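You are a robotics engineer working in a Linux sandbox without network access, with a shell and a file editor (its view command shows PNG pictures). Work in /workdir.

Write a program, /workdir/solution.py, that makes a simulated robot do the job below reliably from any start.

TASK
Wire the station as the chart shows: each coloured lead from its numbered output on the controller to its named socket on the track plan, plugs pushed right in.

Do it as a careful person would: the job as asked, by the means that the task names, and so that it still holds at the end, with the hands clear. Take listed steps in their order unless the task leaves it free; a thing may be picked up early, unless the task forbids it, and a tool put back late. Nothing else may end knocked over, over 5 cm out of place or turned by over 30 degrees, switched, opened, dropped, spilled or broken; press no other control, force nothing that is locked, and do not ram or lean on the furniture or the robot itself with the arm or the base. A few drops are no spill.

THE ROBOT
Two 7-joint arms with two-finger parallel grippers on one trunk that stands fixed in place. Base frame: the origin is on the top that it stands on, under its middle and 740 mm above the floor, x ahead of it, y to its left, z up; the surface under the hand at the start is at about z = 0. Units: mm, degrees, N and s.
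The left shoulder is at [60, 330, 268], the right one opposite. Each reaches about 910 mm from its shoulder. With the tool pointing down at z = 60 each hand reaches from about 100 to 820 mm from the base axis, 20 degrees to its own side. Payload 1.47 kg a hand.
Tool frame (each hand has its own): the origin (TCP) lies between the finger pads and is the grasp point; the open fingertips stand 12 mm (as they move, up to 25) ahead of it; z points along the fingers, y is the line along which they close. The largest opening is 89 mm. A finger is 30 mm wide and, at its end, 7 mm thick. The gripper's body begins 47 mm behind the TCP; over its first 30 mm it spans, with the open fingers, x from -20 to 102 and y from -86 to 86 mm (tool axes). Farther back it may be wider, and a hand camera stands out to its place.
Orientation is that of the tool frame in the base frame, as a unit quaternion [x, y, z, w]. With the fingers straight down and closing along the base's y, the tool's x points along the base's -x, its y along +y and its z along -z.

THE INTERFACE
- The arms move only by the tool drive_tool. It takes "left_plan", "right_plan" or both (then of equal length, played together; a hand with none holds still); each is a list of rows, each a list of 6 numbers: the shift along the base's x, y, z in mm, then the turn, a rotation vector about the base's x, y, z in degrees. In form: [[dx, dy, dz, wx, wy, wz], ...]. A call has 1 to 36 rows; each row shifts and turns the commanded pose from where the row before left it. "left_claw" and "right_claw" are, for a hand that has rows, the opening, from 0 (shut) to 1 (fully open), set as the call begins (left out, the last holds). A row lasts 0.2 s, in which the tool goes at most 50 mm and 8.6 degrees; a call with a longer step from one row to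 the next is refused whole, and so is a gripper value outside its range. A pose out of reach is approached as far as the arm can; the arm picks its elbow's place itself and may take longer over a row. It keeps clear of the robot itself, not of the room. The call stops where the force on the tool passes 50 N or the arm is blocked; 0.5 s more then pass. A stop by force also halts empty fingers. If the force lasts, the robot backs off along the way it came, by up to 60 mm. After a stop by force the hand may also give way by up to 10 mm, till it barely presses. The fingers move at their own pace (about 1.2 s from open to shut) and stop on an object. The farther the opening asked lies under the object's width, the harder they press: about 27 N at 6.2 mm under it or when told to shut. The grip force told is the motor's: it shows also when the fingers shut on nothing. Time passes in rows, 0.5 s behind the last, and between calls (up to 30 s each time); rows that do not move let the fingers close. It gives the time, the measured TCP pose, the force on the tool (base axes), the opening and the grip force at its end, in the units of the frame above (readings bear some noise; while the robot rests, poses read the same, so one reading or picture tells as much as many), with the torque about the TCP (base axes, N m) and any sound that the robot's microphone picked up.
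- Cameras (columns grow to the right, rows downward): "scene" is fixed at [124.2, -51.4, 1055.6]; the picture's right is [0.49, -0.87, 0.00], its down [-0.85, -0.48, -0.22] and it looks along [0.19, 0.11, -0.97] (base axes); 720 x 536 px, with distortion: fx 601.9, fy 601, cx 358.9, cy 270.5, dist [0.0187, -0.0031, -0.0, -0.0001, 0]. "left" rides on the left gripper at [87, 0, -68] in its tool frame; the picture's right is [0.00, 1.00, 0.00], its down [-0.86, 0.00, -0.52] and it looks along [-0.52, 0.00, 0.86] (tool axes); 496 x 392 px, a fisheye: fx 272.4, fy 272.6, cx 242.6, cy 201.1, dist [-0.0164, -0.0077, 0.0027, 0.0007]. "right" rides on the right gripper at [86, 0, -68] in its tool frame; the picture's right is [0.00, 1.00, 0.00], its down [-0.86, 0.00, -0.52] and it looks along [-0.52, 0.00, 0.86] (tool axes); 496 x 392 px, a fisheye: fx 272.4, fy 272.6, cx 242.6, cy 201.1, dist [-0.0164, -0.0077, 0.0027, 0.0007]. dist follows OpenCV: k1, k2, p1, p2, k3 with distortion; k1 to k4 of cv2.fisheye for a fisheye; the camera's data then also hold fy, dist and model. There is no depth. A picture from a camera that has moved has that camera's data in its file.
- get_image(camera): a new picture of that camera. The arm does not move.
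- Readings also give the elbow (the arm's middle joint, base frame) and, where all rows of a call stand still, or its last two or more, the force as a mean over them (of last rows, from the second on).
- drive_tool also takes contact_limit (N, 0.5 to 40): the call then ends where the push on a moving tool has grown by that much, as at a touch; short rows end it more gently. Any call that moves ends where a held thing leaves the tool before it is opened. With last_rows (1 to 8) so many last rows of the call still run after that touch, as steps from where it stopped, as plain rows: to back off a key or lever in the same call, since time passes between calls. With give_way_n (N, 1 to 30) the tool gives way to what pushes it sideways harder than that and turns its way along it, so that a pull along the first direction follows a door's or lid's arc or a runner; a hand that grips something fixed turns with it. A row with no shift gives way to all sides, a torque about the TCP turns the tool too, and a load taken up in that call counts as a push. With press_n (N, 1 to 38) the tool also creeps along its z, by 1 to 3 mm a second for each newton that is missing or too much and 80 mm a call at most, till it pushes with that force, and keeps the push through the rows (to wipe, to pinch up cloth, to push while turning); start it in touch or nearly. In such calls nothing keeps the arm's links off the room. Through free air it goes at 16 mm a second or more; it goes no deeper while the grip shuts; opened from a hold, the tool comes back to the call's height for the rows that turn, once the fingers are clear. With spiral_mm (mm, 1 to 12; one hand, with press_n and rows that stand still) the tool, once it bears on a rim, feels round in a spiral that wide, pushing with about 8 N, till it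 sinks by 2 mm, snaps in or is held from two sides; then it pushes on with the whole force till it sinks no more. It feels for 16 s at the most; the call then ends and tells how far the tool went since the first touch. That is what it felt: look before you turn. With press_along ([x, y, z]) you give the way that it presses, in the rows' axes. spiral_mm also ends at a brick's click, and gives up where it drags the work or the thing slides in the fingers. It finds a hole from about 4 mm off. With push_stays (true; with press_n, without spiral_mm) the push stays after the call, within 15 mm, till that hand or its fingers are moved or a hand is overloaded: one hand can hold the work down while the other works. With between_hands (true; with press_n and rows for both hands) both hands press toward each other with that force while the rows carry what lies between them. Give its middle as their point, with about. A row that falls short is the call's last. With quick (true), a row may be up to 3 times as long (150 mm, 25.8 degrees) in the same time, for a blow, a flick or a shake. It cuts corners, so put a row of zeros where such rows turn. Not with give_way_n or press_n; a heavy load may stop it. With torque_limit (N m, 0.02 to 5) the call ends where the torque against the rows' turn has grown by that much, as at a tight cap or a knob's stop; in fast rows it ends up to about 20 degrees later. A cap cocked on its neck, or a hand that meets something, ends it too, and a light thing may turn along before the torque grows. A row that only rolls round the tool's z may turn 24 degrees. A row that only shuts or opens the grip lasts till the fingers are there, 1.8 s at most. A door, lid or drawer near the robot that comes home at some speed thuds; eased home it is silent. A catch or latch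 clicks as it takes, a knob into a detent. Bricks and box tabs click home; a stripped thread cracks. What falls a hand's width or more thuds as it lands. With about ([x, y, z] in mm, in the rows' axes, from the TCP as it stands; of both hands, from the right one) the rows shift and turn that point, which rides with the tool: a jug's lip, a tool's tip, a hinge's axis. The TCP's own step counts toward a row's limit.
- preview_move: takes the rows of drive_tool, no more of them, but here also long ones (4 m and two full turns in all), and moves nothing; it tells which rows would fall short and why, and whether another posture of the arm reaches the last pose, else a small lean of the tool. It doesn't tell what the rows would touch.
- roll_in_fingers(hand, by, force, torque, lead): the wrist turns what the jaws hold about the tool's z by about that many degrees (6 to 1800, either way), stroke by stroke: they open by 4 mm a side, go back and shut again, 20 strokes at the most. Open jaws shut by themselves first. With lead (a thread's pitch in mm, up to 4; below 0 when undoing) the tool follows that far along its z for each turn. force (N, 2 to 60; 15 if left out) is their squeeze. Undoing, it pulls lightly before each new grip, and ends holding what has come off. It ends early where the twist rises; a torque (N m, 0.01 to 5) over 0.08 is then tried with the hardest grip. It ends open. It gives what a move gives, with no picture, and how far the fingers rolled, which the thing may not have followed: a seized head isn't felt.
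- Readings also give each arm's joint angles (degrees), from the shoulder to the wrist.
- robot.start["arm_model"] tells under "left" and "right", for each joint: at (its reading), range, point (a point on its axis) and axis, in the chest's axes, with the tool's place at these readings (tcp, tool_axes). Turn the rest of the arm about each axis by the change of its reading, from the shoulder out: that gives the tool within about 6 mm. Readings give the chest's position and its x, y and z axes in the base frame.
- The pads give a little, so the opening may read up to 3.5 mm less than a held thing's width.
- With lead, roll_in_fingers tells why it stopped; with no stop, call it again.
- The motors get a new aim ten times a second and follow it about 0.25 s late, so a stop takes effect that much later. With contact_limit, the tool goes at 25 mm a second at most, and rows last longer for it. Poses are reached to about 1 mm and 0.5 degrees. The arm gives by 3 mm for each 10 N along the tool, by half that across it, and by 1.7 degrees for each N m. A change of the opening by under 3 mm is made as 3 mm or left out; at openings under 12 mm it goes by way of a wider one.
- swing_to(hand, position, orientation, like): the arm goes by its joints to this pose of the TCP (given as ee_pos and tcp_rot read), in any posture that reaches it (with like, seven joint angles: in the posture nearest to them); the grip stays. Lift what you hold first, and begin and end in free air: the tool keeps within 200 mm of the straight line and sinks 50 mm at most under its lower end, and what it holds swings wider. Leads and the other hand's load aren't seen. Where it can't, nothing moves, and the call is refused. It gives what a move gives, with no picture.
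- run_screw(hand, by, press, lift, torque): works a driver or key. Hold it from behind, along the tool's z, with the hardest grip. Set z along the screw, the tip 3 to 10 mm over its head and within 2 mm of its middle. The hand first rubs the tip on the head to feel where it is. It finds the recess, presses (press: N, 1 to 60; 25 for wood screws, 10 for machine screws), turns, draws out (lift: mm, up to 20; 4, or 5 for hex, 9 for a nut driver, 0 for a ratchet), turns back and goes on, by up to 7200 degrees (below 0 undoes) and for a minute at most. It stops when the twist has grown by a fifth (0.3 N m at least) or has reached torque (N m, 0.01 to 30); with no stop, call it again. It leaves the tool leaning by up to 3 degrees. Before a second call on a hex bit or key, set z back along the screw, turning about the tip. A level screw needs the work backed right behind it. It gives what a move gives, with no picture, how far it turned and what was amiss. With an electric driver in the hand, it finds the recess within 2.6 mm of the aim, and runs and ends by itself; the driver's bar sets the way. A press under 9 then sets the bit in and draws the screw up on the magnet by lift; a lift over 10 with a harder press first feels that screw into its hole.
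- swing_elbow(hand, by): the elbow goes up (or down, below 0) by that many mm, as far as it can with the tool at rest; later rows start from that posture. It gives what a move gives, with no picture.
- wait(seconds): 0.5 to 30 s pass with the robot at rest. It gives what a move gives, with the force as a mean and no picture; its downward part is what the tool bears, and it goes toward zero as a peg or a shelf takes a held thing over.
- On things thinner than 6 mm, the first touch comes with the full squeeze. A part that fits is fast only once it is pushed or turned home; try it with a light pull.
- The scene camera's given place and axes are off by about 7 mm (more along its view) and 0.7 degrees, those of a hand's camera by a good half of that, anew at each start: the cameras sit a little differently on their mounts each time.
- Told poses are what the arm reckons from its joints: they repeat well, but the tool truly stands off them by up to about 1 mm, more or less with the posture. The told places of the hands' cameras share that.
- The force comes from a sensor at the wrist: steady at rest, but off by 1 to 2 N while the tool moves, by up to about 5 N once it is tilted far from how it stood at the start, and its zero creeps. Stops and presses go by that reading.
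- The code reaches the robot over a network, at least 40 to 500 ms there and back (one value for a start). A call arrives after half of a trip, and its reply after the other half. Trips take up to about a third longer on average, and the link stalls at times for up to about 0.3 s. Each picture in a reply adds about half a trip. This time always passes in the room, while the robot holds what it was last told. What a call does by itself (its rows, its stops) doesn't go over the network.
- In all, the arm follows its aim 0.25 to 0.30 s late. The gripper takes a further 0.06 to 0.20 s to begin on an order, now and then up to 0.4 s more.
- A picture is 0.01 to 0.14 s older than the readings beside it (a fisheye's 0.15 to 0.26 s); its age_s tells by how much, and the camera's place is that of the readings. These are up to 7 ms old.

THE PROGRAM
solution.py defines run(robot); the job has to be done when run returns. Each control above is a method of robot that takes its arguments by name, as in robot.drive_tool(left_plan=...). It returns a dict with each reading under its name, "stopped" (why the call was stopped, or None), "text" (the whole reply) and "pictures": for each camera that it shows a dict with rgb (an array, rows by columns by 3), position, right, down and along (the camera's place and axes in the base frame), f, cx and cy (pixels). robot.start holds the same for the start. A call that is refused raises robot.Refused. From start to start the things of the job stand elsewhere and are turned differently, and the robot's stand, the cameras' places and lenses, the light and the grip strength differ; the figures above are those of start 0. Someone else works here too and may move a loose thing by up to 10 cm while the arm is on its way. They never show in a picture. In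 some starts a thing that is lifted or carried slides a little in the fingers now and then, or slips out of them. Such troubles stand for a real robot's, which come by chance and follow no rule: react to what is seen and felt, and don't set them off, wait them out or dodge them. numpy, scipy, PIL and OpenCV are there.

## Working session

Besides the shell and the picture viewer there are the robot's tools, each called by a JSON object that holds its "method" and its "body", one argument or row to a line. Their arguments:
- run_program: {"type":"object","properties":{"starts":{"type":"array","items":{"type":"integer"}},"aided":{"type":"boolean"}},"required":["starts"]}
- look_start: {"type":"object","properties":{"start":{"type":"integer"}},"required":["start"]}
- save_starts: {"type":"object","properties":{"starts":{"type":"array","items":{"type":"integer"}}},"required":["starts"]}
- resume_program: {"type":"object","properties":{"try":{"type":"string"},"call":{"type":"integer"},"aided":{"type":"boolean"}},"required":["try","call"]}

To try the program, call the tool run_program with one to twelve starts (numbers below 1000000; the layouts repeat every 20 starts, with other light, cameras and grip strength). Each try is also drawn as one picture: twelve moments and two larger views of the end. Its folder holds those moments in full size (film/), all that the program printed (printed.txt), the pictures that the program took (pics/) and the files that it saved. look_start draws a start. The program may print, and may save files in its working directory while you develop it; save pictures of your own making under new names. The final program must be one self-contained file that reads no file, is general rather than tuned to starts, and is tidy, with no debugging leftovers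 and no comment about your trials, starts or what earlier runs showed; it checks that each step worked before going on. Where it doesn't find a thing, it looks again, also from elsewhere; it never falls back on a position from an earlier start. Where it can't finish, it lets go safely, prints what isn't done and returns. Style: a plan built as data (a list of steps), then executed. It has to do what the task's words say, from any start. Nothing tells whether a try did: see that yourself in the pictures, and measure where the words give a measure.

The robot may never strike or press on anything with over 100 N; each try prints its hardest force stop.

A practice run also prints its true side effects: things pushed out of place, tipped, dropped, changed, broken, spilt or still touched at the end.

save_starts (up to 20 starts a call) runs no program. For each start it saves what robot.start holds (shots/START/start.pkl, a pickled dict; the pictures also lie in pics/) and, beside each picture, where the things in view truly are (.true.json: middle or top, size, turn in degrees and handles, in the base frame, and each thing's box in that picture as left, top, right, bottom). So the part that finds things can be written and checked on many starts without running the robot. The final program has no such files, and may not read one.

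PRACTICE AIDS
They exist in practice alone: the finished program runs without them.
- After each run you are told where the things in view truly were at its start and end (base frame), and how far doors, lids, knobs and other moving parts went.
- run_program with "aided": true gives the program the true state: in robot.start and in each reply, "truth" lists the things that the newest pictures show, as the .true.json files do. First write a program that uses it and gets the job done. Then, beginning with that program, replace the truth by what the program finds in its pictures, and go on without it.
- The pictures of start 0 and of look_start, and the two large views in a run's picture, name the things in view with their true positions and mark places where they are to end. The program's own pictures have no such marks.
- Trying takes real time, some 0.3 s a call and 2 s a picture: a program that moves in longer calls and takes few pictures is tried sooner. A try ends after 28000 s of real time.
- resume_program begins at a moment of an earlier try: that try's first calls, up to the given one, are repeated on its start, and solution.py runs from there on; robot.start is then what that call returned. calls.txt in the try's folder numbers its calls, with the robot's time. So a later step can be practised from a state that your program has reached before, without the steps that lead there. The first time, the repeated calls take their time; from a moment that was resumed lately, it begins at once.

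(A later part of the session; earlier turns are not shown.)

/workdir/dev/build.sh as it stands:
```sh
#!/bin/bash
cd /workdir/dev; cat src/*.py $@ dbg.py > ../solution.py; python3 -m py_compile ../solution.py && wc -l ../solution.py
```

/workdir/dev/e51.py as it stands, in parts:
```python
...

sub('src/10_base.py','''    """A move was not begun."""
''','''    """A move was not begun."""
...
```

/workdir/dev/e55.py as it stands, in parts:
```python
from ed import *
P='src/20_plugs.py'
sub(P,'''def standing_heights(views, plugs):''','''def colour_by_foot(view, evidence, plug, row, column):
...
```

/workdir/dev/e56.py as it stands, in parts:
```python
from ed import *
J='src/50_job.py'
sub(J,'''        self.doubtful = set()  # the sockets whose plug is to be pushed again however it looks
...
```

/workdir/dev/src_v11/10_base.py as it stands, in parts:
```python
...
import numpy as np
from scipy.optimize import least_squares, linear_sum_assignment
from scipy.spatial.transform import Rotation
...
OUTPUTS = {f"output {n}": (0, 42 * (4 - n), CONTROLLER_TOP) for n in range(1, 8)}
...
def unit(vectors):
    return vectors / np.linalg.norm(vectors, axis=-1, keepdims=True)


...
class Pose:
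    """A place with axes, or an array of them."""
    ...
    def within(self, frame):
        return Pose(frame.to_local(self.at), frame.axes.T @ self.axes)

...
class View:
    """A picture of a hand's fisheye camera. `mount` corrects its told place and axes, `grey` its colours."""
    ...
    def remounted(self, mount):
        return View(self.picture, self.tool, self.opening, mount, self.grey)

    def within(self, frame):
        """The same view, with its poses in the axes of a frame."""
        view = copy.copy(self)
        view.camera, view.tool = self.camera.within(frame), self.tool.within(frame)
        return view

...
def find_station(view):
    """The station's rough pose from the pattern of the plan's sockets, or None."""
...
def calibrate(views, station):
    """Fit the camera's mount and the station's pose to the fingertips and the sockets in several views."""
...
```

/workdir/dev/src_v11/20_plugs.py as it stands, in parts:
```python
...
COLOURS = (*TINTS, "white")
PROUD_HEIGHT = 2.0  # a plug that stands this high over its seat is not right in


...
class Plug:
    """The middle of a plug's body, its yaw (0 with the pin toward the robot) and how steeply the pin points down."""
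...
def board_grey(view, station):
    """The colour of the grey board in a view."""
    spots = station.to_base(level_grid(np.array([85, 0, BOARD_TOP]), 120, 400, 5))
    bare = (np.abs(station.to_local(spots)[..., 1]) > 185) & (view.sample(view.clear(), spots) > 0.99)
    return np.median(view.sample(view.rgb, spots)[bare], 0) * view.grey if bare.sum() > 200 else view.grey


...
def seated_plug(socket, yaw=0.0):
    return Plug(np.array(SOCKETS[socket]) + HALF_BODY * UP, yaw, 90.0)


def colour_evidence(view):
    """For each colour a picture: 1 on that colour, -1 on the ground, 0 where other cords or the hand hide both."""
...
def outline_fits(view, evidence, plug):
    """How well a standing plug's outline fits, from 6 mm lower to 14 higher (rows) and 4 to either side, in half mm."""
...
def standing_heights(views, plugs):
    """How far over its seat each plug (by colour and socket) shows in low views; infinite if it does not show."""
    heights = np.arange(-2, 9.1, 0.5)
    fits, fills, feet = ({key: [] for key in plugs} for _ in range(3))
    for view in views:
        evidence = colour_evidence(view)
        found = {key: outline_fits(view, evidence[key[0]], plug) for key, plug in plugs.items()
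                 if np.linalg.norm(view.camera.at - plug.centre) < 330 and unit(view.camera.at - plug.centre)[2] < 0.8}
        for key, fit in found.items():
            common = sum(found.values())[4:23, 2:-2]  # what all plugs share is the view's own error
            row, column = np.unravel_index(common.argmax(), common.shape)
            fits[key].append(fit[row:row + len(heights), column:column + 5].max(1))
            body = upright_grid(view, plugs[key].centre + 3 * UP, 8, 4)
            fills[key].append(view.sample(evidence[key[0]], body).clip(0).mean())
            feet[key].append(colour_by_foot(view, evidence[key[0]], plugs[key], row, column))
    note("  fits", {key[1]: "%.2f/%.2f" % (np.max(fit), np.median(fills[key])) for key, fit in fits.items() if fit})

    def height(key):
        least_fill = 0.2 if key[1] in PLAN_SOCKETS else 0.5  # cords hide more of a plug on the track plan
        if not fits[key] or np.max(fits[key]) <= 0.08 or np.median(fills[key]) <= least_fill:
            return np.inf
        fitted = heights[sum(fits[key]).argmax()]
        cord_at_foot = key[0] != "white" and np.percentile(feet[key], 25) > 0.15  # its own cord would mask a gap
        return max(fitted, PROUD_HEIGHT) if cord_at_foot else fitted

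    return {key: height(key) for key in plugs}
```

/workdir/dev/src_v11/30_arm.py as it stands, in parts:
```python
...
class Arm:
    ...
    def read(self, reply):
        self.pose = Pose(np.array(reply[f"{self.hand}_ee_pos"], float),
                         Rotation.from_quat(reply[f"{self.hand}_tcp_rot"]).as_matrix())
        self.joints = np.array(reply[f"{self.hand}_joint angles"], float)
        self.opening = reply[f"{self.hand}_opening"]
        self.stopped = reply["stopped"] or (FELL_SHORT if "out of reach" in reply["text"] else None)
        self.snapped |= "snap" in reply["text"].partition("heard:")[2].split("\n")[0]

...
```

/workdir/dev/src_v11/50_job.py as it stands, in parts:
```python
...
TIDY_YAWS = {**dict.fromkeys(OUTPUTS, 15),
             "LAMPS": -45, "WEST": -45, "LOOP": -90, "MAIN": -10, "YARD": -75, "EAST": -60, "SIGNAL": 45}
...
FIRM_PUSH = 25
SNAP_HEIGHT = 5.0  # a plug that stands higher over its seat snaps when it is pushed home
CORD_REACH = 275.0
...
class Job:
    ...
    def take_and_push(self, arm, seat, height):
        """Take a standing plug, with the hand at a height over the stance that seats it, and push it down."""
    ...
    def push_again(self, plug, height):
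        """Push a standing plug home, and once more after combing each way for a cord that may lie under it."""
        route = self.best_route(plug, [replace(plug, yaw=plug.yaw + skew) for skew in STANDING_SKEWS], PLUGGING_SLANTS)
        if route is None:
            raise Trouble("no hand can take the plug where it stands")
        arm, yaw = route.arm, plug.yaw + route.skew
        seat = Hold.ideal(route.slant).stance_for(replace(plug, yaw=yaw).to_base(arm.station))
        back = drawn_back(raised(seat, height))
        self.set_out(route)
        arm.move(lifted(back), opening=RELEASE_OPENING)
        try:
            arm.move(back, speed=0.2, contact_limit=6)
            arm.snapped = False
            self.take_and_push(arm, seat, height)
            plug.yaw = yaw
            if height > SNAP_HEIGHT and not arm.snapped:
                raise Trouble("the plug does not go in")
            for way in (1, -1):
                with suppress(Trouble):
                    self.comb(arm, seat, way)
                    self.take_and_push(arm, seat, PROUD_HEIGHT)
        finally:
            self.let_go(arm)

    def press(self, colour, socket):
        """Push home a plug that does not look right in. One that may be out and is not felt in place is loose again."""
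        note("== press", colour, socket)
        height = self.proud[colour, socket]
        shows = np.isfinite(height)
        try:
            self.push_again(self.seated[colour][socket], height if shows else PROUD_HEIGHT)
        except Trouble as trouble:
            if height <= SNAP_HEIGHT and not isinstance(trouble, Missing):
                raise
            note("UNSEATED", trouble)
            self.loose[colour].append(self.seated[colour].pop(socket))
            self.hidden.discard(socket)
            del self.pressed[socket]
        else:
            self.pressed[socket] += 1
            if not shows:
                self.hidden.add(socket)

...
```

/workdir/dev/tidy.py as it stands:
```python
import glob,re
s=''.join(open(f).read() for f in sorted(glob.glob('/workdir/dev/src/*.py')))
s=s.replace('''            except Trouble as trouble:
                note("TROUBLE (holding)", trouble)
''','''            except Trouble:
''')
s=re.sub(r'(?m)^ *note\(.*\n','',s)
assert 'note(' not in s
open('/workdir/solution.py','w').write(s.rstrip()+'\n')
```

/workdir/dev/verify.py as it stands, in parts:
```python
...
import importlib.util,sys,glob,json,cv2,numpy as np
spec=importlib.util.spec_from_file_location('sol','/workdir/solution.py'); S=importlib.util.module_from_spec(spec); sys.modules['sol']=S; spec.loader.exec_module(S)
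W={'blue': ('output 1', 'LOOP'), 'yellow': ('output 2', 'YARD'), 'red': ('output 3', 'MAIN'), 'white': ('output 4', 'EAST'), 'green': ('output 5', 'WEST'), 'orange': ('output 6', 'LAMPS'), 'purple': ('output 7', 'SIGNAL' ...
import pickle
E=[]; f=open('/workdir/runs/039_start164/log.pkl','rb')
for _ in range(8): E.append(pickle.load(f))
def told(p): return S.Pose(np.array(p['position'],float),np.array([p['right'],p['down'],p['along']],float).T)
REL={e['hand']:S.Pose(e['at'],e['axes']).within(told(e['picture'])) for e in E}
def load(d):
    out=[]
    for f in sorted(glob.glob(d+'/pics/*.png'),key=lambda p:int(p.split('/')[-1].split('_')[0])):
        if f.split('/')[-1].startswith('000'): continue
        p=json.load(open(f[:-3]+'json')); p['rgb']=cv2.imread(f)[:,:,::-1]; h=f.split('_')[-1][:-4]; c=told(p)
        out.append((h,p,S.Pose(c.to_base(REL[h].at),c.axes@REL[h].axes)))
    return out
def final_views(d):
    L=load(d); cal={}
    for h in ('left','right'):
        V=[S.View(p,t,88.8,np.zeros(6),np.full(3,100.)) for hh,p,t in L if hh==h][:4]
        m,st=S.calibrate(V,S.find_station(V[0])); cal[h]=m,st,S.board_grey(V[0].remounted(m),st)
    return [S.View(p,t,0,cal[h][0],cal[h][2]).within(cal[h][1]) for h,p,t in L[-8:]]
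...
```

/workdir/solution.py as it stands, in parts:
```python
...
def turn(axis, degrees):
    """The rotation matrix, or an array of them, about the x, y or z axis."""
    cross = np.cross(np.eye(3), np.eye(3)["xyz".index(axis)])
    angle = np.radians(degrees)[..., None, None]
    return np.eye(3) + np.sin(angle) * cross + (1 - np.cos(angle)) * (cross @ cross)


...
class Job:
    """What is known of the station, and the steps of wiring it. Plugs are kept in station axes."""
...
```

```bash
cd /workdir/dev; sed -n 620,1020p ../solution.py | sed -n '150,400p'
```

```text
# ---------------------------------------------------------------- the arms

PARKED = np.array([50.0, -40, -55, 120, -30, 95, -130])  # the wide side of the shoulder is turned from the board
FOOT_RADIUS = 86.0  # the robot lets a hand no nearer to the axis of an arm's foot
FELL_SHORT = "the arm fell short"
SEEDS = np.random.default_rng(0).uniform([-50, -60, -70, 70, -120, 20, -170],
                                         [110, 30, 70, 160, 120, 130, 170], (90, 7))


def rows_between(start, goal, speed):
    """Equal rows from one pose to another; speed 1 is nearly the most that a row allows."""
    step = start.step_to(goal)
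    count = int(np.ceil(max(np.linalg.norm(step[:3]) / 46, np.linalg.norm(step[3:]) / 8.2, 1e-6) / speed))
    return [step / count] * count


class Arm:
    """One arm with its hand and camera. `aim` is the commanded pose, `pose` the measured one."""

    def __init__(self, robot, hand):
        self.robot, self.hand, self.side = robot, hand, SIDE[hand]
        self.chain = Chain(robot.start, hand)
        self.foot = self.chain.points[0] * [1, 1, 0]
        self.mount, self.grey = np.zeros(6), np.full(3, 100.0)
        self.station = Pose(np.array([180.0, 30, 0]), np.eye(3))  # the nearest it can stand, until it has been seen
        self.snapped = False
        self.read(robot.start)
        self.aim = self.pose

    def read(self, reply):
        self.pose = Pose(np.array(reply[f"{self.hand}_ee_pos"], float),
                         Rotation.from_quat(reply[f"{self.hand}_tcp_rot"]).as_matrix())
        self.joints = np.array(reply[f"{self.hand}_joint angles"], float)
        self.opening = reply[f"{self.hand}_opening"]
        self.stopped = reply["stopped"] or (FELL_SHORT if "out of reach" in reply["text"] else None)
        self.snapped |= "snap" in reply["text"].partition("heard:")[2].split("\n")[0]

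    def call(self, control, **arguments):
        try:
            self.read(control(**arguments))
        except self.robot.Refused as refusal:
            raise Refusal(f"the {self.hand} arm refuses a move: {refusal}") from None

    @property
    def holds_plug(self):
        """Whether the fingers stand as wide as a plug is over its faces or over its edges."""
        return 10 < self.opening < 13.5 or 16.7 < self.opening < 17.7

    def drive(self, rows, opening=None, **options):
        """Play rows; returns why they were not played to the end, or None."""
        if opening is not None:
            options[f"{self.hand}_claw"] = min(opening / 89, 1.0)
        for first in range(0, len(rows), 36):
            part = rows[first:first + 36]
            self.call(self.robot.drive_tool, **{f"{self.hand}_plan": np.array(part).tolist()}, **options)
            for row in part:
                self.aim = self.aim.stepped(row)
            if self.stopped or np.linalg.norm(self.aim.at - self.pose.at) > 8:
                self.aim = self.pose
                return self.stopped or FELL_SHORT
        return None

    def shift(self, by, speed, **options):
        return self.drive(rows_between(self.aim, Pose(self.aim.at + by, self.aim.axes), speed), **options)

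    def move(self, *stances, speed=1.0, **options):
        goals = [tool_pose(stance) for stance in stances]
        legs = zip([self.aim] + goals, goals)
        return self.drive([row for start, goal in legs for row in rows_between(start, goal, speed)], **options)

    def can_pass(self, stances):
        """Whether the robot's own checks let the tool go through some stances."""
        goals = [tool_pose(stance) for stance in stances]
        rows = [start.step_to(goal).tolist() for start, goal in zip([self.aim] + goals, goals)]
        with suppress(self.robot.Refused):
            return f"{self.hand} hand would fall short" not in self.robot.preview_move(**{f"{self.hand}_plan": rows})
        return False

    def settle(self, stance):
        """Take up what the tool still lacks of a stance."""
        lack = stance[:3] - self.pose.at
        if np.linalg.norm(lack) > 0.6:
            self.drive([np.r_[np.clip(lack, -3, 3), 0, 0, 0], np.zeros(6)])

    def grip(self, opening):
        self.drive([np.zeros(6)], opening)

    def take_plug(self):
        self.grip(0)
        if self.opening < HALF_WIDTH:
            raise Missing("there is no plug between the fingers")
        if not self.holds_plug:
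            raise Trouble("the fingers did not close squarely on the plug")

    def swing(self, joints):
        goal = self.chain.forward(joints)[0]
        self.call(self.robot.swing_to, hand=self.hand, position=goal.at.tolist(), like=joints.tolist(),
                  orientation=Rotation.from_matrix(goal.axes).as_quat().tolist())
        self.aim = self.pose if self.stopped else goal
        if self.stopped:
            raise Trouble(f"the {self.hand} arm was stopped on its way")

    def look(self):
        self.call(self.robot.wait, seconds=0.5)  # pictures lag behind the readings
        picture = self.robot.get_image(camera=self.hand)["pictures"][self.hand]
        return View(picture, self.pose, self.opening, self.mount, self.grey)

    def blocks(self, joints):
        """This arm in a posture, as obstacles for the other one."""
        tool, links = self.chain.links(joints)
        housing = self.chain.points[1] - self.side * 75 * self.chain.forward(joints)[2][1]
        balls = [*zip(links, LINK_RADII), (housing, 65), (tool.to_base([20, 0, -60]), 100)]
        column = block(BASE, self.foot, self.chain.points[0], 95)
        return [block(BASE, at, at, radius + 25) for at, radius in balls] + [column]

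    def posture_cost(self, joints, blocks):
        return penalty(arm_crowding(self.chain, joints, blocks), self.chain.strain(joints))

    def postures(self, stance, blocks, count):
        """Different postures that reach a stance, the roomiest first, and their costs."""
        joints, reached = self.chain.solve(np.vstack([self.joints, SEEDS]), tool_pose(stance), 25)
        joints = joints[reached]
        costs = self.posture_cost(joints, blocks) + (np.abs(joints - self.joints) / 500).sum(-1) ** 2 / 3
        chosen = []
        for index in np.argsort(costs):
            if np.isfinite(costs[index]) and all(np.abs(joints[index] - joints[other]).max() > 18 for other in chosen):
                chosen.append(index)
        return joints[chosen[:count]], costs[chosen[:count]]

    def way_to(self, goal, blocks, spread):
        """Postures by which the joints can move evenly to a goal and touch nothing, straying by about a spread."""
        def crowding(joints):
            hand = hand_crowding(self.chain.forward(joints)[0], self.opening, blocks)
            return np.maximum(hand, arm_crowding(self.chain, joints, blocks))

        first, last = np.maximum(crowding(np.array([self.joints, goal])) + 0.05, 0.7)
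        allowed = np.maximum(np.linspace(first, min(first, 1) - first + 0.5, 24), max(min(first, 1), last))[:, None]
        vias = (self.joints + goal) / 2 + np.random.default_rng(spread).normal(0, spread, (1 + 6 * spread, 7))
        vias = np.clip(vias, self.chain.low + 8, self.chain.high - 8)
        path = np.concatenate([np.linspace(self.joints, vias, 12), np.linspace(vias, goal, 12)])
        length = np.linalg.norm(np.diff(self.chain.links(path)[1], axis=0), axis=-1).sum(0).max(-1)
        costs = np.where((crowding(path) <= allowed).all(0), length, np.inf)
        if np.isinf(costs.min()):
            raise Refusal("the way is not free")
        return [vias[costs.argmin()], goal] if spread else [goal]

    def travel(self, goal, blocks):
        """Bring the empty hand to a posture, by ever wider ways until one is free."""
        for spread in (0, 15, 35, 60):
            with suppress(Refusal):
                for via in self.way_to(goal, blocks, spread):
                    pieces = int(np.ceil((np.abs(via - self.joints) / [50, 50, 50, 50, 70, 70, 120]).max()))
                    for joints in np.linspace(self.joints, via, pieces + 1)[1:]:
                        self.swing(joints)
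                return
        raise Refusal(f"the {self.hand} arm finds no free way")


# ---------------------------------------------------------------- planning how to take a plug and where to bring it

# The angle from the fingers to the pin. The hand leans back to pick a plug up and forward to plug it in.
PLUGGING_SLANTS = (20, 25, 30, 35, 42)
LAYING_SLANTS = (35, 55, 75, 90, -90, -70)
# How far the hand may be yawed from a plug. The closing fingers turn the plug square to them.
LYING_SKEWS = (0, -10, 10, -20, 20, -30, 30)
STANDING_SKEWS = tuple(range(-180, 180, 30))
CARRY_HEIGHT = 155.0
ARCH_HEIGHT = 250.0  # here the fingers clear a cord that stands upright between two plugs
RELEASE_OPENING = 23.0


@dataclass
class Hold:
    """Where a plug's middle is in tool axes, and its slant."""
    centre: np.ndarray
    slant: float

    @classmethod
    def ideal(cls, slant):
        """Held so that one corner of the fingertips clears the board, and the other the socket."""
        upward, _, ahead = turn("y", abs(slant)).T
        front, rear = np.array([HALF_FINGER, 0, FINGERTIP]), np.array([-HALF_FINGER, 0, FINGERTIP])
        centre = (front @ ahead + 4 - HALF_BODY) * ahead + (rear @ upward + HALF_WIDTH - 1) * upward
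        return cls(centre * [np.sign(slant), 1, 1], slant)

    def stance_for(self, plug):
        """The stance that puts the held plug where another one is."""
        lean = np.sign(self.slant) * (90 - plug.pitch) - self.slant
        return stance_with(self.centre, plug.centre, plug.yaw + 180 * (self.slant < 0), lean)

    def plug(self, tool):
        yaw, lean = tool.stance[3:]
        pitch = 90 - np.sign(self.slant) * (lean + self.slant)
        return Plug(tool.to_base(self.centre), yaw + 180 * (self.slant < 0), pitch)


@dataclass
class Route:
    """How an arm takes a plug: its posture over the plug, the slant, and how far the hand is yawed from the plug."""
    cost: float
    arm: Arm
    plug: Plug
    posture: np.ndarray
    slant: float
    skew: float


def off_square(skew):
    return abs((skew + 45) % 90 - 45)


def grip_opening(skew):
    return 22 + 0.3 * off_square(skew)


def lifted(stance, height=CARRY_HEIGHT):
    return raised(stance, np.maximum(height - stance[..., 2], 0))


def drawn_back(stance):
    return stance - np.r_[tool_pose(stance).axes[:, 2] * 40, 0, 0]


def carry_path(start, ends):
    """Up, across and down, from a stance to each of several."""
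    ends = ends.copy()
    ends[..., 3] = start[3] + wrapped(ends[..., 3] - start[3])
    start = np.broadcast_to(start, ends.shape)
    return np.concatenate([np.linspace(start, lifted(start), 4)[1:], np.linspace(lifted(start), lifted(ends), 15)[1:],
                           np.linspace(lifted(ends), ends, 4)[1:]])


def delivery_costs(arm, joints, start, ends, blocks, cords):
    """The cost of carrying a plug to each end stance (columns) from each posture at the start (rows)."""
    path = carry_path(start, ends)
    postures, reached = arm.chain.follow(np.repeat(joints[:, None], len(ends), 1), path)
    hand = hand_crowding(tool_pose(path[2:]), RELEASE_OPENING, blocks).max(0)
    snags = 0.5 * cord_nearness(tool_pose(ends), cords)
    twist = np.abs(wrapped(ends[:, 3] - start[3])) / 181
    costs = arm.posture_cost(postures, blocks)
    return np.where(reached, costs.max(0) + costs[-1] + snags + penalty(hand, twist), np.inf)


def routes(arm, plug, goals, slants, blocks, cords):
    """The best route for each slant that can bring a plug to one of some goals (all in station axes)."""
    skews = LYING_SKEWS if plug.pitch < 70 else STANDING_SKEWS
    for slant in slants:
        hold = Hold.ideal(slant)
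        starts = [hold.stance_for(replace(plug, yaw=plug.yaw + skew).to_base(arm.station)) for skew in skews]
        grip_costs = [penalty(hand_crowding(tool_pose(raised(start, [1, 15])), grip_opening(skew), blocks).max())
                      + (off_square(skew) / 25) ** 2 + 0.5 * cord_nearness(tool_pose(start), cords)
```

```bash
cd /workdir/dev
cat > mk77.py <<'EOF'
from verify import *
import multiprocessing as mp
def one(d):
    try:
        V=final_views(d)
        return d.split('/')[-1],[dict(picture=v.picture,cam=(v.camera.at,v.camera.axes),tool=(v.tool.at,v.tool.axes),grey=v.grey) for v in V]
    except Exception as e: return d.split('/')[-1],repr(e)
ds=[d for r in ('039','040','044','045','046') for d in sorted(glob.glob('/workdir/runs/'+r+'*'))]
with mp.Pool(2) as p: R=p.map(one,ds)
print([r for r in R if isinstance(r[1],str)])
pickle.dump([r for r in R if not isinstance(r[1],str)],open('set77.pkl','wb'))
EOF
time OMP_NUM_THREADS=1 python3 mk77.py
```

```text
[]
real	8m4.004s
user	14m55.491s
sys	0m8.899s
```

```bash
cd /workdir/dev; cat > t77.py <<'EOF'
from verify import *
import multiprocessing as mp
def views(vs):
    V=[]
    for e in vs:
        v=S.View(e['picture'],S.Pose(*e['tool']),0,np.zeros(6),e['grey']); v.camera=S.Pose(*e['cam']); V.append(v)
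    return V
SET=dict(pickle.load(open('set77.pkl','rb')))
P={(c,s):S.seated_plug(s,S.TIDY_YAWS[s]) for c in W for s in W[c]}
def curves(run):
    V=views(SET[run]); out={k:[] for k in P}
    for i,view in enumerate(V):
        ev=S.colour_evidence(view)
        found={k:S.outline_fits(view,ev[k[0]],p) for k,p in P.items() if np.linalg.norm(view.camera.at-p.centre)<330 and S.unit(view.camera.at-p.centre)[2]<0.8}
        if not found: continue
        common=sum(found.values())[4:23,2:-2]; r,c=np.unravel_index(common.argmax(),common.shape)
        for k,f in found.items(): out[k].append((i,r,c,f[r:r+23,c:c+5].max(1)))
    return run,out
def fine(cv):
    i=cv.argmax()
    if 0<i<len(cv)-1: i=i+0.5*(cv[i-1]-cv[i+1])/(cv[i-1]-2*cv[i]+cv[i+1])
    return -2+0.5*i
if __name__=='__main__':
    with mp.Pool(2) as p: R=dict(p.map(curves,list(SET)))
    pickle.dump(R,open('cur77.pkl','wb'))
    for k in P:
        h={run:fine(sum(e[3] for e in R[run][k])) for run in R if R[run][k]}
        a=np.array(list(h.values())); top=sorted(h,key=h.get)[::-1][:5]
        print('%-20s med %.2f sd %.2f'%(' '.join(k),np.median(a),1.48*np.median(abs(a-np.median(a)))),' '.join('%s:%.2f'%(r[-3:],h[r]) for r in top))
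EOF
time OMP_NUM_THREADS=1 python3 t77.py
```

```text
blue output 1        med -0.75 sd 0.30 168:-0.15 221:-0.25 224:-0.32 169:-0.39 272:-0.46
blue LOOP            med 0.45 sd 0.36 181:1.24 257:1.16 235:1.16 268:0.89 269:0.88
yellow output 2      med 0.65 sd 0.22 237:1.36 168:1.31 221:1.19 187:1.13 167:1.05
yellow YARD          med -1.09 sd 0.38 193:-0.38 169:-0.40 187:-0.60 257:-0.60 230:-0.65
red output 3         med 0.24 sd 0.27 214:1.02 268:0.65 237:0.62 203:0.61 187:0.59
red MAIN             med -1.14 sd 0.46 212:-0.15 274:-0.38 177:-0.54 216:-0.56 208:-0.67
white output 4       med 0.88 sd 0.28 197:1.39 237:1.36 224:1.33 216:1.25 269:1.24
white EAST           med 0.45 sd 0.26 267:1.75 168:1.07 234:1.05 276:0.89 194:0.84
green output 5       med 0.01 sd 0.16 217:1.32 224:0.62 197:0.58 212:0.47 265:0.36
green WEST           med -0.03 sd 0.39 181:1.55 182:0.97 264:0.78 167:0.72 190:0.51
orange output 6      med 0.53 sd 0.20 223:1.23 265:1.06 257:0.96 212:0.92 166:0.86
orange LAMPS         med 0.56 sd 0.41 197:2.81 247:1.45 167:1.22 166:1.15 235:1.14
purple output 7      med -0.63 sd 0.22 191:-0.10 212:-0.11 209:-0.26 187:-0.34 223:-0.35
purple SIGNAL        med 0.28 sd 0.42 231:1.28 237:0.88 177:0.86 181:0.86 194:0.82
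real	0m16.491s
user	0m29.859s
sys	0m0.371s
```

```bash
cd /workdir/dev; python3 - <<'EOF'
import re
p='src/10_base.py'; s=open(p).read()
s=s.replace("from scipy.optimize import","from scipy.interpolate import CubicSpline\nfrom scipy.optimize import"); open(p,'w').write(s)
p='src/20_plugs.py'; s=open(p).read()
s=s.replace('''PROUD_HEIGHT = 2.0  # a plug that stands this high over its seat is not right in
''','''PROUD_HEIGHT = 1.0  # a plug that shows this high over its seat is not right in
# How far the markings and neighbours round each socket raise the outline of its plug in the low views.
OUTLINE_SHIFTS = {**dict(zip(OUTPUTS, (-0.7, 0.7, 0.2, 0.9, 0.0, 0.5, -0.6))),
                  "LAMPS": 0.6, "WEST": 0.0, "LOOP": 0.5, "MAIN": -1.1, "YARD": -1.1, "EAST": 0.4, "SIGNAL": 0.3}
''')
s=s.replace('''    heights = np.arange(-2, 9.1, 0.5)
''','''    heights, fine = np.arange(-2, 9.1, 0.5), np.arange(-2, 9, 0.05)
''')
s=s.replace('''        fitted = heights[sum(fits[key]).argmax()]
''','''        fitted = fine[CubicSpline(heights, sum(fits[key]))(fine).argmax()] - OUTLINE_SHIFTS[key[1]]
''')
open(p,'w').write(s)
p='src/50_job.py'; s=open(p).read()
s=s.replace('''self.take_and_push(arm, seat, PROUD_HEIGHT)''','''self.take_and_push(arm, seat, PINCH_HEIGHT)''')
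s=s.replace('''height if shows else PROUD_HEIGHT)''','''max(height, PINCH_HEIGHT) if shows else PINCH_HEIGHT)''')
s=s.replace('''SNAP_HEIGHT = 5.0''','''PINCH_HEIGHT = 2.0  # a plug that stands on a cord stays about this high over its seat
SNAP_HEIGHT = 5.0''')
open(p,'w').write(s)
EOF
python3 tidy.py; cat > t78.py <<'EOF'
from t77 import *
def old(f):
    for run,rnd,vs,plugs,lifts in pickle.load(open(f,'rb')):
        yield '%s/%s'%(str(run)[-12:],rnd),vs,{k:S.Plug(c,y,90.) for k,(c,y) in plugs.items()},lifts
def one(a):
    name,vs,plugs,lifts=a
    H=S.standing_heights(views(vs),plugs)
    return name,len(vs),{k[1]:round(float(h),2) for k,h in H.items() if h>=0.85 or (lifts and (k in lifts or k[1] in lifts))},lifts
if __name__=='__main__':
    A=[a for f in ('set027.pkl','set032.pkl','set035.pkl','set039.pkl') for a in old(f)]+[(r,vs,P,None) for r,vs in SET.items()]
    with mp.Pool(2) as p: R=p.map(one,A)
    print(len(R))
    for r in R:
        if r[2]: print(*r)
EOF
time OMP_NUM_THREADS=1 python3 t78.py | cut -c1-220
```

```text
122
027_start83/0 8 {'SIGNAL': 1.15} {}
027_start86/0 8 {'YARD': 1.0} {}
027_start87/0 8 {'LOOP': 0.85, 'output 4': 1.0, 'YARD': 1.1} {}
027_start87/3 8 {'MAIN': 1.0, 'YARD': 0.85} {}
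027_start87/4 8 {'MAIN': 1.0} {}
027_start90/0 8 {'SIGNAL': 1.3} {}
027_start91/0 8 {'YARD': 1.0} {}
032_start123/0 8 {'WEST': inf, 'output 5': inf} {}
032_start123/1 8 {'output 5': inf} {}
035_start140/0 8 {'SIGNAL': 1.45, 'YARD': 1.0} {}
035_start140/1 8 {'SIGNAL': 1.0, 'YARD': 1.0} {}
035_start142/0 8 {'SIGNAL': 1.0} {}
035_start142/1 8 {'output 6': 1.15} {}
035_start147/0 8 {'output 5': 1.15} {}
035_start147/1 8 {'output 5': inf, 'SIGNAL': 1.35, 'YARD': 1.65} {}
035_start147/2 8 {'SIGNAL': 1.25, 'YARD': 1.3, 'output 6': 1.05} {}
035_start147/3 8 {'LOOP': 0.85, 'SIGNAL': 1.2, 'YARD': 1.45, 'output 6': 1.15} {}
035_start147/4 8 {'WEST': 1.55, 'LOOP': 0.85, 'SIGNAL': 1.5, 'YARD': 1.7, 'output 6': 1.75} {}
035_start154/0 8 {'YARD': 0.85} {}
039_start164/0 8 {'output 6': 0.95} {}
039_start169/0 8 {'YARD': 1.5} {}
039_start172/0 8 {'YARD': 1.15} {}
039_start177/0 8 {'WEST': 1.25, 'MAIN': 0.85, 'YARD': 0.85} {}
039_start187/0 8 {'YARD': 1.1} {}
039_start187/1 8 {'YARD': 0.95} {}
040_start181 8 {'WEST': 1.6} None
040_start182 8 {'WEST': 1.0} None
040_start194 8 {'SIGNAL': 1.0} None
040_start197 8 {'LAMPS': 2.2} None
044_start212 8 {'MAIN': 1.0} None
044_start217 8 {'output 5': 1.35} None
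045_start231 8 {'SIGNAL': 1.0} None
045_start247 8 {'LAMPS': 0.85} None
046_start267 8 {'EAST': 1.35} None
real	0m37.972s
user	1m9.158s
sys	0m2.096s
```

```bash
cd /workdir/dev; cat > t79.py <<'EOF'
from t78 import *
for name,vs,plugs,lifts in old('set039.pkl'):
    V=views(vs); a=S.standing_heights(V,plugs); b=S.standing_heights(V,P); c=S.standing_heights(views(SET[name[:12]]),P)
    k=('yellow','YARD')
    print(name,'yaw %.0f'%plugs[k].yaw,'%.2f %.2f %.2f'%(a[k],b[k],c[k]), np.round(vs[0]['cam'][0]-SET[name[:12]][0]['cam'][0],1), '| o1 %.2f %.2f %.2f'%tuple(x['blue','output 1'] for x in (a,b,c)),'| MAIN %.0f %.2f %.2f %.2f'%(plugs['red','MAIN'].yaw,*(x['red','MAIN'] for x in (a,b,c))))
EOF
time OMP_NUM_THREADS=1 python3 t79.py
```

```text
039_start164/0 yaw -75 -0.05 -0.05 -0.05 [-0.3  0.2  0. ] | o1 0.00 -0.15 -0.25 | MAIN -10 0.05 -0.10 0.00
039_start165/0 yaw -75 0.65 0.75 -0.40 [-0.5  0.2  0.2] | o1 -0.35 -0.05 0.20 | MAIN -25 0.15 0.15 -0.15
039_start166/0 yaw -75 0.35 0.50 0.00 [-0.5 -0.2  0.3] | o1 0.00 -0.40 -0.25 | MAIN -10 -0.20 -0.10 -0.35
039_start167/0 yaw -75 0.40 0.60 0.30 [-0.2 -0.1  0.3] | o1 -0.05 -0.25 0.05 | MAIN -25 -0.55 -0.50 -0.60
039_start168/0 yaw -75 0.05 0.00 0.15 [-0.9  0.3  0.3] | o1 0.45 0.45 0.55 | MAIN -25 -0.30 -0.10 0.20
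039_start169/0 yaw -75 1.50 1.50 0.70 [-0.4  0.1  0. ] | o1 0.20 0.15 0.30 | MAIN -10 0.55 0.55 0.05
039_start172/0 yaw -75 1.15 1.15 0.00 [0.  0.6 0.1] | o1 -0.15 -0.25 0.15 | MAIN -10 0.10 0.05 -0.40
039_start176/0 yaw -75 0.50 0.45 -0.25 [ 0.1  0.  -0.2] | o1 -0.05 0.00 0.20 | MAIN -10 -0.90 -0.90 -0.90
039_start177/0 yaw -75 0.85 0.90 0.35 [-0.3  0.2  0. ] | o1 0.15 -0.75 -0.60 | MAIN -25 0.85 0.90 0.60
039_start183/0 yaw -75 0.55 0.65 0.30 [ 0.4 -1.   0.5] | o1 -0.50 -0.80 -0.60 | MAIN 5 0.20 0.05 0.10
039_start187/0 yaw -75 1.10 1.10 0.50 [ 0.2 -0.   0.9] | o1 -0.40 -0.65 -0.15 | MAIN -25 -0.50 -0.60 -0.90
039_start187/1 yaw -75 0.95 1.00 0.50 [-0.2  0.3  0.2] | o1 -0.30 -0.75 -0.15 | MAIN -25 -0.90 -0.60 -0.90
039_start207/0 yaw -75 -0.20 -0.05 0.15 [0.3 0.2 0.7] | o1 0.20 -0.20 -0.30 | MAIN -25 -0.50 -0.90 0.10
039_start207/1 yaw -75 0.25 0.45 0.15 [-0.2 -0.1  0.2] | o1 0.10 -0.15 -0.30 | MAIN -25 -0.30 0.25 0.10
real	0m23.378s
user	0m23.305s
sys	0m0.681s
```

```bash
cd /workdir/dev; cat mkset.py; ls /workdir/runs/045_start220 /workdir/runs/040_start181
```

```text
# python3 mkset.py 'RUNS*' out.pkl : inspection views and plugs
from load import *
out=[]
for d in sorted(glob.glob(f'/workdir/runs/{sys.argv[1]}')):
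    run=d.split('/')[-1]; V=views(run); looks=[]; yaws={}; rnd=0; lifts={}
    for l in open(d+'/trace.txt').read().split('\n'):
        if l.startswith('== '): key=tuple(l[3:].split(' ',1))
        if l.startswith('  carry'): yaw=float(l.split()[2])
        if 'push 2' in l and 'SNAP' in l and key[0]!='press': yaws[key]=yaw
        if l.startswith('INJECT lift'): lifts[key]=float(l.split()[2])
        if 'look #' in l: looks.append(int(l.split('#')[1]))
        if l.startswith('  seated?'):
            h=eval(l[10:],{'inf':99}); vs=[V[i].within(V[i].station) for i in looks[-8:]]
            out.append((run,rnd,[dict(picture=v.picture,cam=(v.camera.at,v.camera.axes),tool=(v.tool.at,v.tool.axes),opening=v.opening,grey=v.grey,hand=v.hand) for v in vs],{k:(seated_plug(k[1]).centre,y-V[-1].station.yaw) for k,y in yaws.items() if k[1] in h},lifts if rnd==0 else {})); rnd+=1
pickle.dump(out,open(sys.argv[2],'wb'))
/workdir/runs/040_start181:
calls.txt
film
film.png
pics
printed.txt
solution.py

/workdir/runs/045_start220:
calls.txt
film
film.png
log.pkl
pics
printed.txt
solution.py
trace.txt
```

```bash
cd /workdir/dev; grep -n "push\|seated?" /workdir/runs/045_start220/trace.txt | head -8 | cut -c1-160; time python3 mkset.py '045*' set045.pkl; cat > t80.py <<'EOF'
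from t78 import *
def one(a):
    name,vs,plugs,lifts=a
    plugs={**P,**plugs} if name.startswith('045') else plugs
    H=S.standing_heights(views(vs),plugs)
    return name,{k:float(h)+S.OUTLINE_SHIFTS[k[1]] for k,h in H.items()},len(a[2])
if __name__=='__main__':
    A=[a for f in ('set027.pkl','set032.pkl','set035.pkl','set039.pkl','set045.pkl') for a in old(f) if a[0].endswith('/0')]
    with mp.Pool(2) as p: R=p.map(one,A)
    print(len(R),[r[2] for r in R])
    pickle.dump(R,open('r80.pkl','wb'))
    for k in P:
        h={r[0]:r[1][k] for r in R if k in r[1]}
        a=np.array(list(h.values())); top=sorted(h,key=h.get)[::-1][:6]
        print('%-20s med %.2f sd %.2f'%(' '.join(k),np.median(a),1.48*np.median(abs(a-np.median(a)))),' '.join('%s:%.2f'%(r[9:-2],h[r]) for r in top))
EOF
time OMP_NUM_THREADS=1 python3 t80.py
```

```text
84:    push 3.5 short 10.2 [-0.7  0.9] 
86:    push 9 short 10.0 [-1.1  0.7] 
88:    push 16 short 9.8 [-0.5  1.3] 
94:    push 3.5 short 10.3 [-3.2  0.5] 
96:    push 9 short 5.8 [-3.3  0.5] 
98:    push 16 short 0.5 [-3.3  0.7] SNAP
100:    push 25 short 0.7 [-3.1  0.7] SNAP
108:    push 25 short 3.2 [-1.   0.4] SNAP
60 [14, 14, 14, 14, 13, 14, 14, 14, 14, 14, 14, 14, 14, 14, 14, 14, 14, 14, 14, 14, 14, 14, 14, 14, 14, 14, 14, 14, 14, 14, 14, 14, 14, 14, 14, 14, 14, 14, 14, 14, 14, 14, 14, 14, 14, 14, 14, 14, 14, 14, 14, 14, 14, 14, 14, 14, 14, 14, 14, 14]
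blue output 1        med -0.75 sd 0.22 168:-0.25 101:-0.25 237:-0.40 87:-0.40 230:-0.45 115:-0.45
blue LOOP            med 0.58 sd 0.41 87:1.35 86:1.25 142:1.15 97:1.15 235:1.10 177:1.10
yellow output 2      med 0.35 sd 0.30 237:1.15 168:1.00 221:0.90 177:0.85 99:0.85 115:0.80
yellow YARD          med -0.62 sd 0.44 169:0.40 254:0.10 257:0.05 172:0.05 187:0.00 87:0.00
red output 3         med 0.05 sd 0.22 168:0.45 114:0.45 172:0.35 163:0.35 115:0.35 105:0.35
red MAIN             med -1.05 sd 0.41 177:-0.25 123:-0.35 94:-0.40 97:-0.50 220:-0.55 169:-0.55
white output 4       med 0.70 sd 0.30 87:1.90 159:1.30 165:1.10 142:1.05 116:1.05 93:1.05
white EAST           med 0.50 sd 0.22 254:1.25 140:1.15 172:1.05 165:1.05 154:1.05 142:1.05
green output 5       med -0.05 sd 0.22 123:inf 147:1.15 163:0.55 137:0.40 183:0.35 164:0.35
green WEST           med -0.30 sd 0.56 123:inf 177:1.25 231:0.75 230:0.50 101:0.50 221:0.45
orange output 6      med 0.55 sd 0.22 164:1.45 115:1.25 105:1.10 99:1.05 172:1.00 159:1.00
orange LAMPS         med 0.30 sd 0.30 142:1.20 247:1.10 235:1.00 115:1.00 167:0.85 164:0.80
purple output 7      med -0.82 sd 0.26 164:-0.35 93:-0.45 207:-0.50 183:-0.50 114:-0.50 109:-0.50
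purple SIGNAL        med 0.50 sd 0.56 140:1.75 90:1.60 83:1.45 142:1.30 176:1.10 154:1.10
real	0m2.544s
user	0m1.992s
sys	0m0.616s

real	0m18.259s
user	0m32.841s
sys	0m1.370s
```

{"method": "save_starts", "body": {
  "starts": [267,217,263,264,265,266,268,269,272,274,276,277,279,181,182,197,212,194]
}}

```text
shots/267: start.pkl, pics/000_scene.true.json, pics/000_right.true.json, pics/000_left.true.json
shots/217: start.pkl, pics/000_scene.true.json, pics/000_right.true.json, pics/000_left.true.json
shots/263: start.pkl, pics/000_scene.true.json, pics/000_right.true.json, pics/000_left.true.json
shots/264: start.pkl, pics/000_scene.true.json, pics/000_right.true.json, pics/000_left.true.json
shots/265: start.pkl, pics/000_scene.true.json, pics/000_right.true.json, pics/000_left.true.json
shots/266: start.pkl, pics/000_scene.true.json, pics/000_right.true.json, pics/000_left.true.json
shots/268: start.pkl, pics/000_scene.true.json, pics/000_right.true.json, pics/000_left.true.json
shots/269: start.pkl, pics/000_scene.true.json, pics/000_right.true.json, pics/000_left.true.json
shots/272: start.pkl, pics/000_scene.true.json, pics/000_right.true.json, pics/000_left.true.json
shots/274: start.pkl, pics/000_scene.true.json, pics/000_right.true.json, pics/000_left.true.json
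shots/276: start.pkl, pics/000_scene.true.json, pics/000_right.true.json, pics/000_left.true.json
shots/277: start.pkl, pics/000_scene.true.json, pics/000_right.true.json, pics/000_left.true.json
shots/279: start.pkl, pics/000_scene.true.json, pics/000_right.true.json, pics/000_left.true.json
shots/181: start.pkl, pics/000_scene.true.json, pics/000_right.true.json, pics/000_left.true.json
shots/182: start.pkl, pics/000_scene.true.json, pics/000_right.true.json, pics/000_left.true.json
shots/197: start.pkl, pics/000_scene.true.json, pics/000_right.true.json, pics/000_left.true.json
shots/212: start.pkl, pics/000_scene.true.json, pics/000_right.true.json, pics/000_left.true.json
shots/194: start.pkl, pics/000_scene.true.json, pics/000_right.true.json, pics/000_left.true.json
```

```bash
cd /workdir/dev; python3 - <<'EOF'
p='src/20_plugs.py'; s=open(p).read()
s=s.replace('(-0.7, 0.7, 0.2, 0.9, 0.0, 0.5, -0.6)','(-0.7, 0.4, 0.1, 0.7, 0.0, 0.6, -0.8)')
s=s.replace('"LAMPS": 0.6, "WEST": 0.0, "LOOP": 0.5, "MAIN": -1.1, "YARD": -1.1, "EAST": 0.4, "SIGNAL": 0.3','"LAMPS": 0.4, "WEST": -0.1, "LOOP": 0.6, "MAIN": -1.0, "YARD": -0.5, "EAST": 0.5, "SIGNAL": 0.6')
open(p,'w').write(s)
EOF
python3 tidy.py
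cat > exact.py <<'EOF'
# exact calibration of tidy runs, from shots/N/start.pkl
import verify
from verify import *
def exact(d):
    st=pickle.load(open('/workdir/shots/%s/start.pkl'%d.split('start')[-1],'rb'))
    for h in ('left','right'):
        tool=S.Pose(np.array(st[h+'_ee_pos'],float),S.Rotation.from_quat(st[h+'_tcp_rot']).as_matrix())
        verify.REL[h]=tool.within(told(st['pictures'][h]))
    L=load(d); cal={}
    for h in ('left','right'):
        V=[S.View(p,t,88.8,np.zeros(6),np.full(3,100.)) for hh,p,t in L if hh==h][:4]
        m,s=S.calibrate(V,S.find_station(V[0])); cal[h]=m,s,S.board_grey(V[0].remounted(m),s)
    return [S.View(p,t,0,cal[h][0],cal[h][2]).within(cal[h][1]) for h,p,t in L[-8:]],cal
def pack(V): return [dict(picture=v.picture,cam=(v.camera.at,v.camera.axes),tool=(v.tool.at,v.tool.axes),grey=v.grey) for v in V]
if __name__=='__main__':
    out={}
    for d in [d for a in sys.argv[2:] for d in sorted(glob.glob('/workdir/runs/'+a))]:
        V,cal=exact(d); out[d.split('/')[-1]]=pack(V)
        H=S.standing_heights(V,{(c,s):S.seated_plug(s,S.TIDY_YAWS[s]) for c in W for s in W[c]})
        print(d[-3:],' '.join('%s:%.1f'%(k[1].replace('output ','o'),h) for k,h in H.items()),flush=True)
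        if d.endswith('267'): print({h:(m.round(4).tolist(),g.round(2).tolist(),s.at.round(3).tolist(),float(s.yaw)) for h,(m,s,g) in cal.items()},flush=True)
    pickle.dump(out,open(sys.argv[1],'wb'))
EOF
(OMP_NUM_THREADS=1 python3 exact.py ex217.pkl 044_start217 &) ; OMP_NUM_THREADS=1 python3 exact.py ex267.pkl 046_start267; sleep 2; tail -3 /workdir/runs/046_start267/calls.txt; cat dbg.py | head -70
```

```text
267 o1:0.1 LOOP:-0.6 o2:0.1 YARD:-0.9 o3:-0.1 MAIN:-0.8 o4:-0.7 EAST:1.6 o5:0.0 WEST:-0.8 o6:0.2 LAMPS:-0.2 o7:0.3 SIGNAL:-0.2
{'left': ([-2.8504, -0.6356, 0.9003, -0.1215, -0.0895, 0.453], [100.14, 95.22, 99.78], [184.015, 55.106, 0.136], -0.16806760447317073), 'right': ([0.465, 1.7322, -8.2906, -0.3091, 0.2051, -0.0197], [94.01, 89.75, 92.97], [183.828, 54.598, 0.015], -0.17201502141555844)}
217 o1:-0.5 LOOP:0.1 o2:-0.1 YARD:-0.6 o3:-0.1 MAIN:-0.8 o4:-0.4 EAST:-0.4 o5:1.4 WEST:0.1 o6:0.1 LAMPS:-0.3 o7:0.4 SIGNAL:-0.7
679 1493.2 s swing_to
680 1494.9 s swing_to
681 1497.0 s swing_to
# ---- development logging
import pickle, time as _time, traceback
LOG = []
_log = open('log.pkl', 'wb')
LIMIT = 3200
_trace = open('trace.txt', 'w')
def note(*a):
    print(*a, file=_trace); _trace.flush()
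_drive, _look, _swing, _read = Arm.drive, Arm.look, Arm.swing, Arm.read
_N = [0, 0.0]
def _fmt(v): return ' '.join('%.1f' % x for x in v)
def _r(self, reply):
    _read(self, reply); _N[1] = reply['t']; self.text = reply['text']; self.force = np.array(reply[f'{self.hand}_contact_force'], float)
    if _N[1] > LIMIT: raise RuntimeError('practice time limit')
def _d(self, rows, opening=None, **o):
    want = self.aim
    for r in rows: want = want.stepped(r)
    s = _drive(self, rows, opening, **o); _N[0] += -(-len(rows) // 36)
    e = want.step_to(self.pose)
    note('   .%d t%.0f %s n=%d %s at %s err %s/%.1f F %s op %.1f J %s %s' % (_N[0], _N[1], self.hand[0], len(rows), {k: v for k, v in o.items() if k != 'press_along'} or '', _fmt(self.pose.at), _fmt(e[:3]), np.linalg.norm(e[3:]), _fmt(self.force), self.opening, self.joints.round().astype(int).tolist(), (s or '')[:90]))
    if 'heard' in self.text.lower() and 'snap' not in self.text or 'fell short' in (s or '') or 'left the' in (s or ''): note('      text:', ' '.join(l for l in self.text.split('\n') if not l.startswith(('left_', 'right_', 'chest', 't:')))[:500])
    return s
def _l(self):
    v = _look(self); _N[0] += 2
    LOG.append(0); pickle.dump(dict(hand=self.hand, picture=v.picture, at=v.tool.at, axes=v.tool.axes, opening=v.opening, mount=self.mount.copy(), grey=self.grey.copy(), joints=self.joints, station=(self.station.at, self.station.axes)), _log); _log.flush()
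    note('   .%d %s look #%d' % (_N[0], self.hand[0], len(LOG) - 1))
    return v
def _s(self, joints):
    try: _swing(self, joints); _N[0] += 1
    except Trouble as t:
        note('SWING', t, joints.round().astype(int).tolist(), self.stopped); raise
    note('   .%d t%.0f %s swing at %s J %s off %.1f %s' % (_N[0], _N[1], self.hand[0], _fmt(self.pose.at), self.joints.round().astype(int).tolist(), np.abs(joints - self.joints).max(), self.stopped or ''))
Arm.drive, Arm.look, Arm.swing, Arm.read = _d, _l, _s, _r
_run = run
def run(robot):
    try: _run(robot)
    except Exception as e:
        note(traceback.format_exc()); print('EXC', repr(e)[:200])
    finally:
        print('cpu %.0f t %.0f calls %d' % (_time.process_time(), _N[1], _N[0]))
```

```bash
cd /workdir/dev; cat > h_267.py <<'EOF'

def _prep(self):
    for arm in self.arms:
        m, g, at, yaw = {'left': ([-2.8504, -0.6356, 0.9003, -0.1215, -0.0895, 0.453], [100.14, 95.22, 99.78], [184.015, 55.106, 0.136], -0.16806760447317073), 'right': ([0.465, 1.7322, -8.2906, -0.3091, 0.2051, -0.0197], [94.01, 89.75, 92.97], [183.828, 54.598, 0.015], -0.17201502141555844)}[arm.hand]
        arm.mount, arm.grey, arm.station = np.array(m), np.array(g), Pose(np.array(at), turn("z", yaw))
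    self.doubt = (0,)
    self.wiring = {"blue": ("output 1", "LOOP"), "yellow": ("output 2", "YARD"), "red": ("output 3", "MAIN"),"white": ("output 4", "EAST"), "green": ("output 5", "WEST"), "orange": ("output 6", "LAMPS"),"purple": ("output 7", "SIGNAL")}
    for c, ss in self.wiring.items():
        for s in ss: self.seated[c][s] = seated_plug(s, TIDY_YAWS[s])
    self.seated["white"]["EAST"].yaw = -165
    self.proud = {("white", "EAST"): 1.6}
    return []
Job.preparation = _prep
EOF
./build.sh h_267.py; cp final_v11.py /tmp/keep_v11.py
sed -i "s#'/workdir/solution.py'#__import__('os').environ.get('SOL','/workdir/solution.py')#" verify.py
cat src/*.py | grep -v '^ *note(' > /tmp/sol12.py
SOL=/tmp/sol12.py OMP_NUM_THREADS=1 nohup python3 exact.py ex046.pkl '046_start26[345689]' '046_start27*' 040_start18[12] 040_start197 040_start194 044_start212 > ex046.txt 2>&1 &
```

```text
1623 ../solution.py
```

{"method": "resume_program", "body": {
  "try": "046_start267",
  "call": 681
}}

```text
start 267: the program ran to its end; ended at 1748 s after 139 calls; force stops 0; side effects: none; picture: runs/048_start267/film.png
truly, at the start (base frame, mm): red lead middle [288.0, -150.0, 14.0]; red plug middle [178.0, -134.0, 18.0], turned 90.0 degrees; red plug middle [178.0, -166.0, 18.0], turned 90.0 degrees; blue lead middle [288.0, 327.0, 14.0]; blue plug middle [178.0, 343.0, 18.0], turned 90.0 degrees; blue plug middle [178.0, 311.0, 18.0], turned 90.0 degrees; yellow lead middle [289.0, -290.0, 14.0]; yellow plug middle [178.0, -274.0, 18.0], turned 90.0 degrees; yellow plug middle [178.0, -306.0, 18.0], turned 90.0 degrees; green lead middle [288.0, 260.0, 14.0]; green plug middle [178.0, 276.0, 18.0], turned 90.0 degrees; green plug middle [178.0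, 243.0, 18.0], turned 90.0 degrees; white lead middle [288.0, 394.0, 14.0]; white plug middle [178.0, 410.0, 18.0], turned 90.0 degrees; white plug middle [178.0, 377.0, 18.0], turned 90.0 degrees; purple lead middle [289.0, -220.0, 14.0]
truly, at the end (base frame, mm): red lead middle [248.0, 29.0, 64.0]; red plug middle [297.0, 55.0, 52.0], turned 95.0 degrees; red plug middle [184.0, 97.0, 61.0], turned 164.0 degrees; blue lead middle [294.0, 126.0, 69.0]; blue plug middle [337.0, 60.0, 51.0], turned 30.0 degrees; blue plug middle [184.0, 181.0, 61.0], turned 134.0 degrees; yellow lead middle [254.0, 17.0, 102.0]; yellow plug middle [365.0, -30.0, 51.0], turned 14.0 degrees; yellow plug middle [184.0, 139.0, 61.0], turned 105.0 degrees; green lead middle [274.0, 35.0, 75.0]; green plug middle [185.0, 13.0, 62.0], turned 46.0 degrees; green plug middle [297.0, 140.0, 51.0], turned 75.0 degrees; white lead middle [266.0, 11.0, 68.0]; white plug middle [296.0, -30.0, 54.0], turned -76.0 degrees; white plug middle [184.0, 55.0, 61.0], turned 75.0 degrees; purple lead middle [274.0, -22.0, 85.0]
The station is wired.
cpu 8 t 1748 calls 139
```

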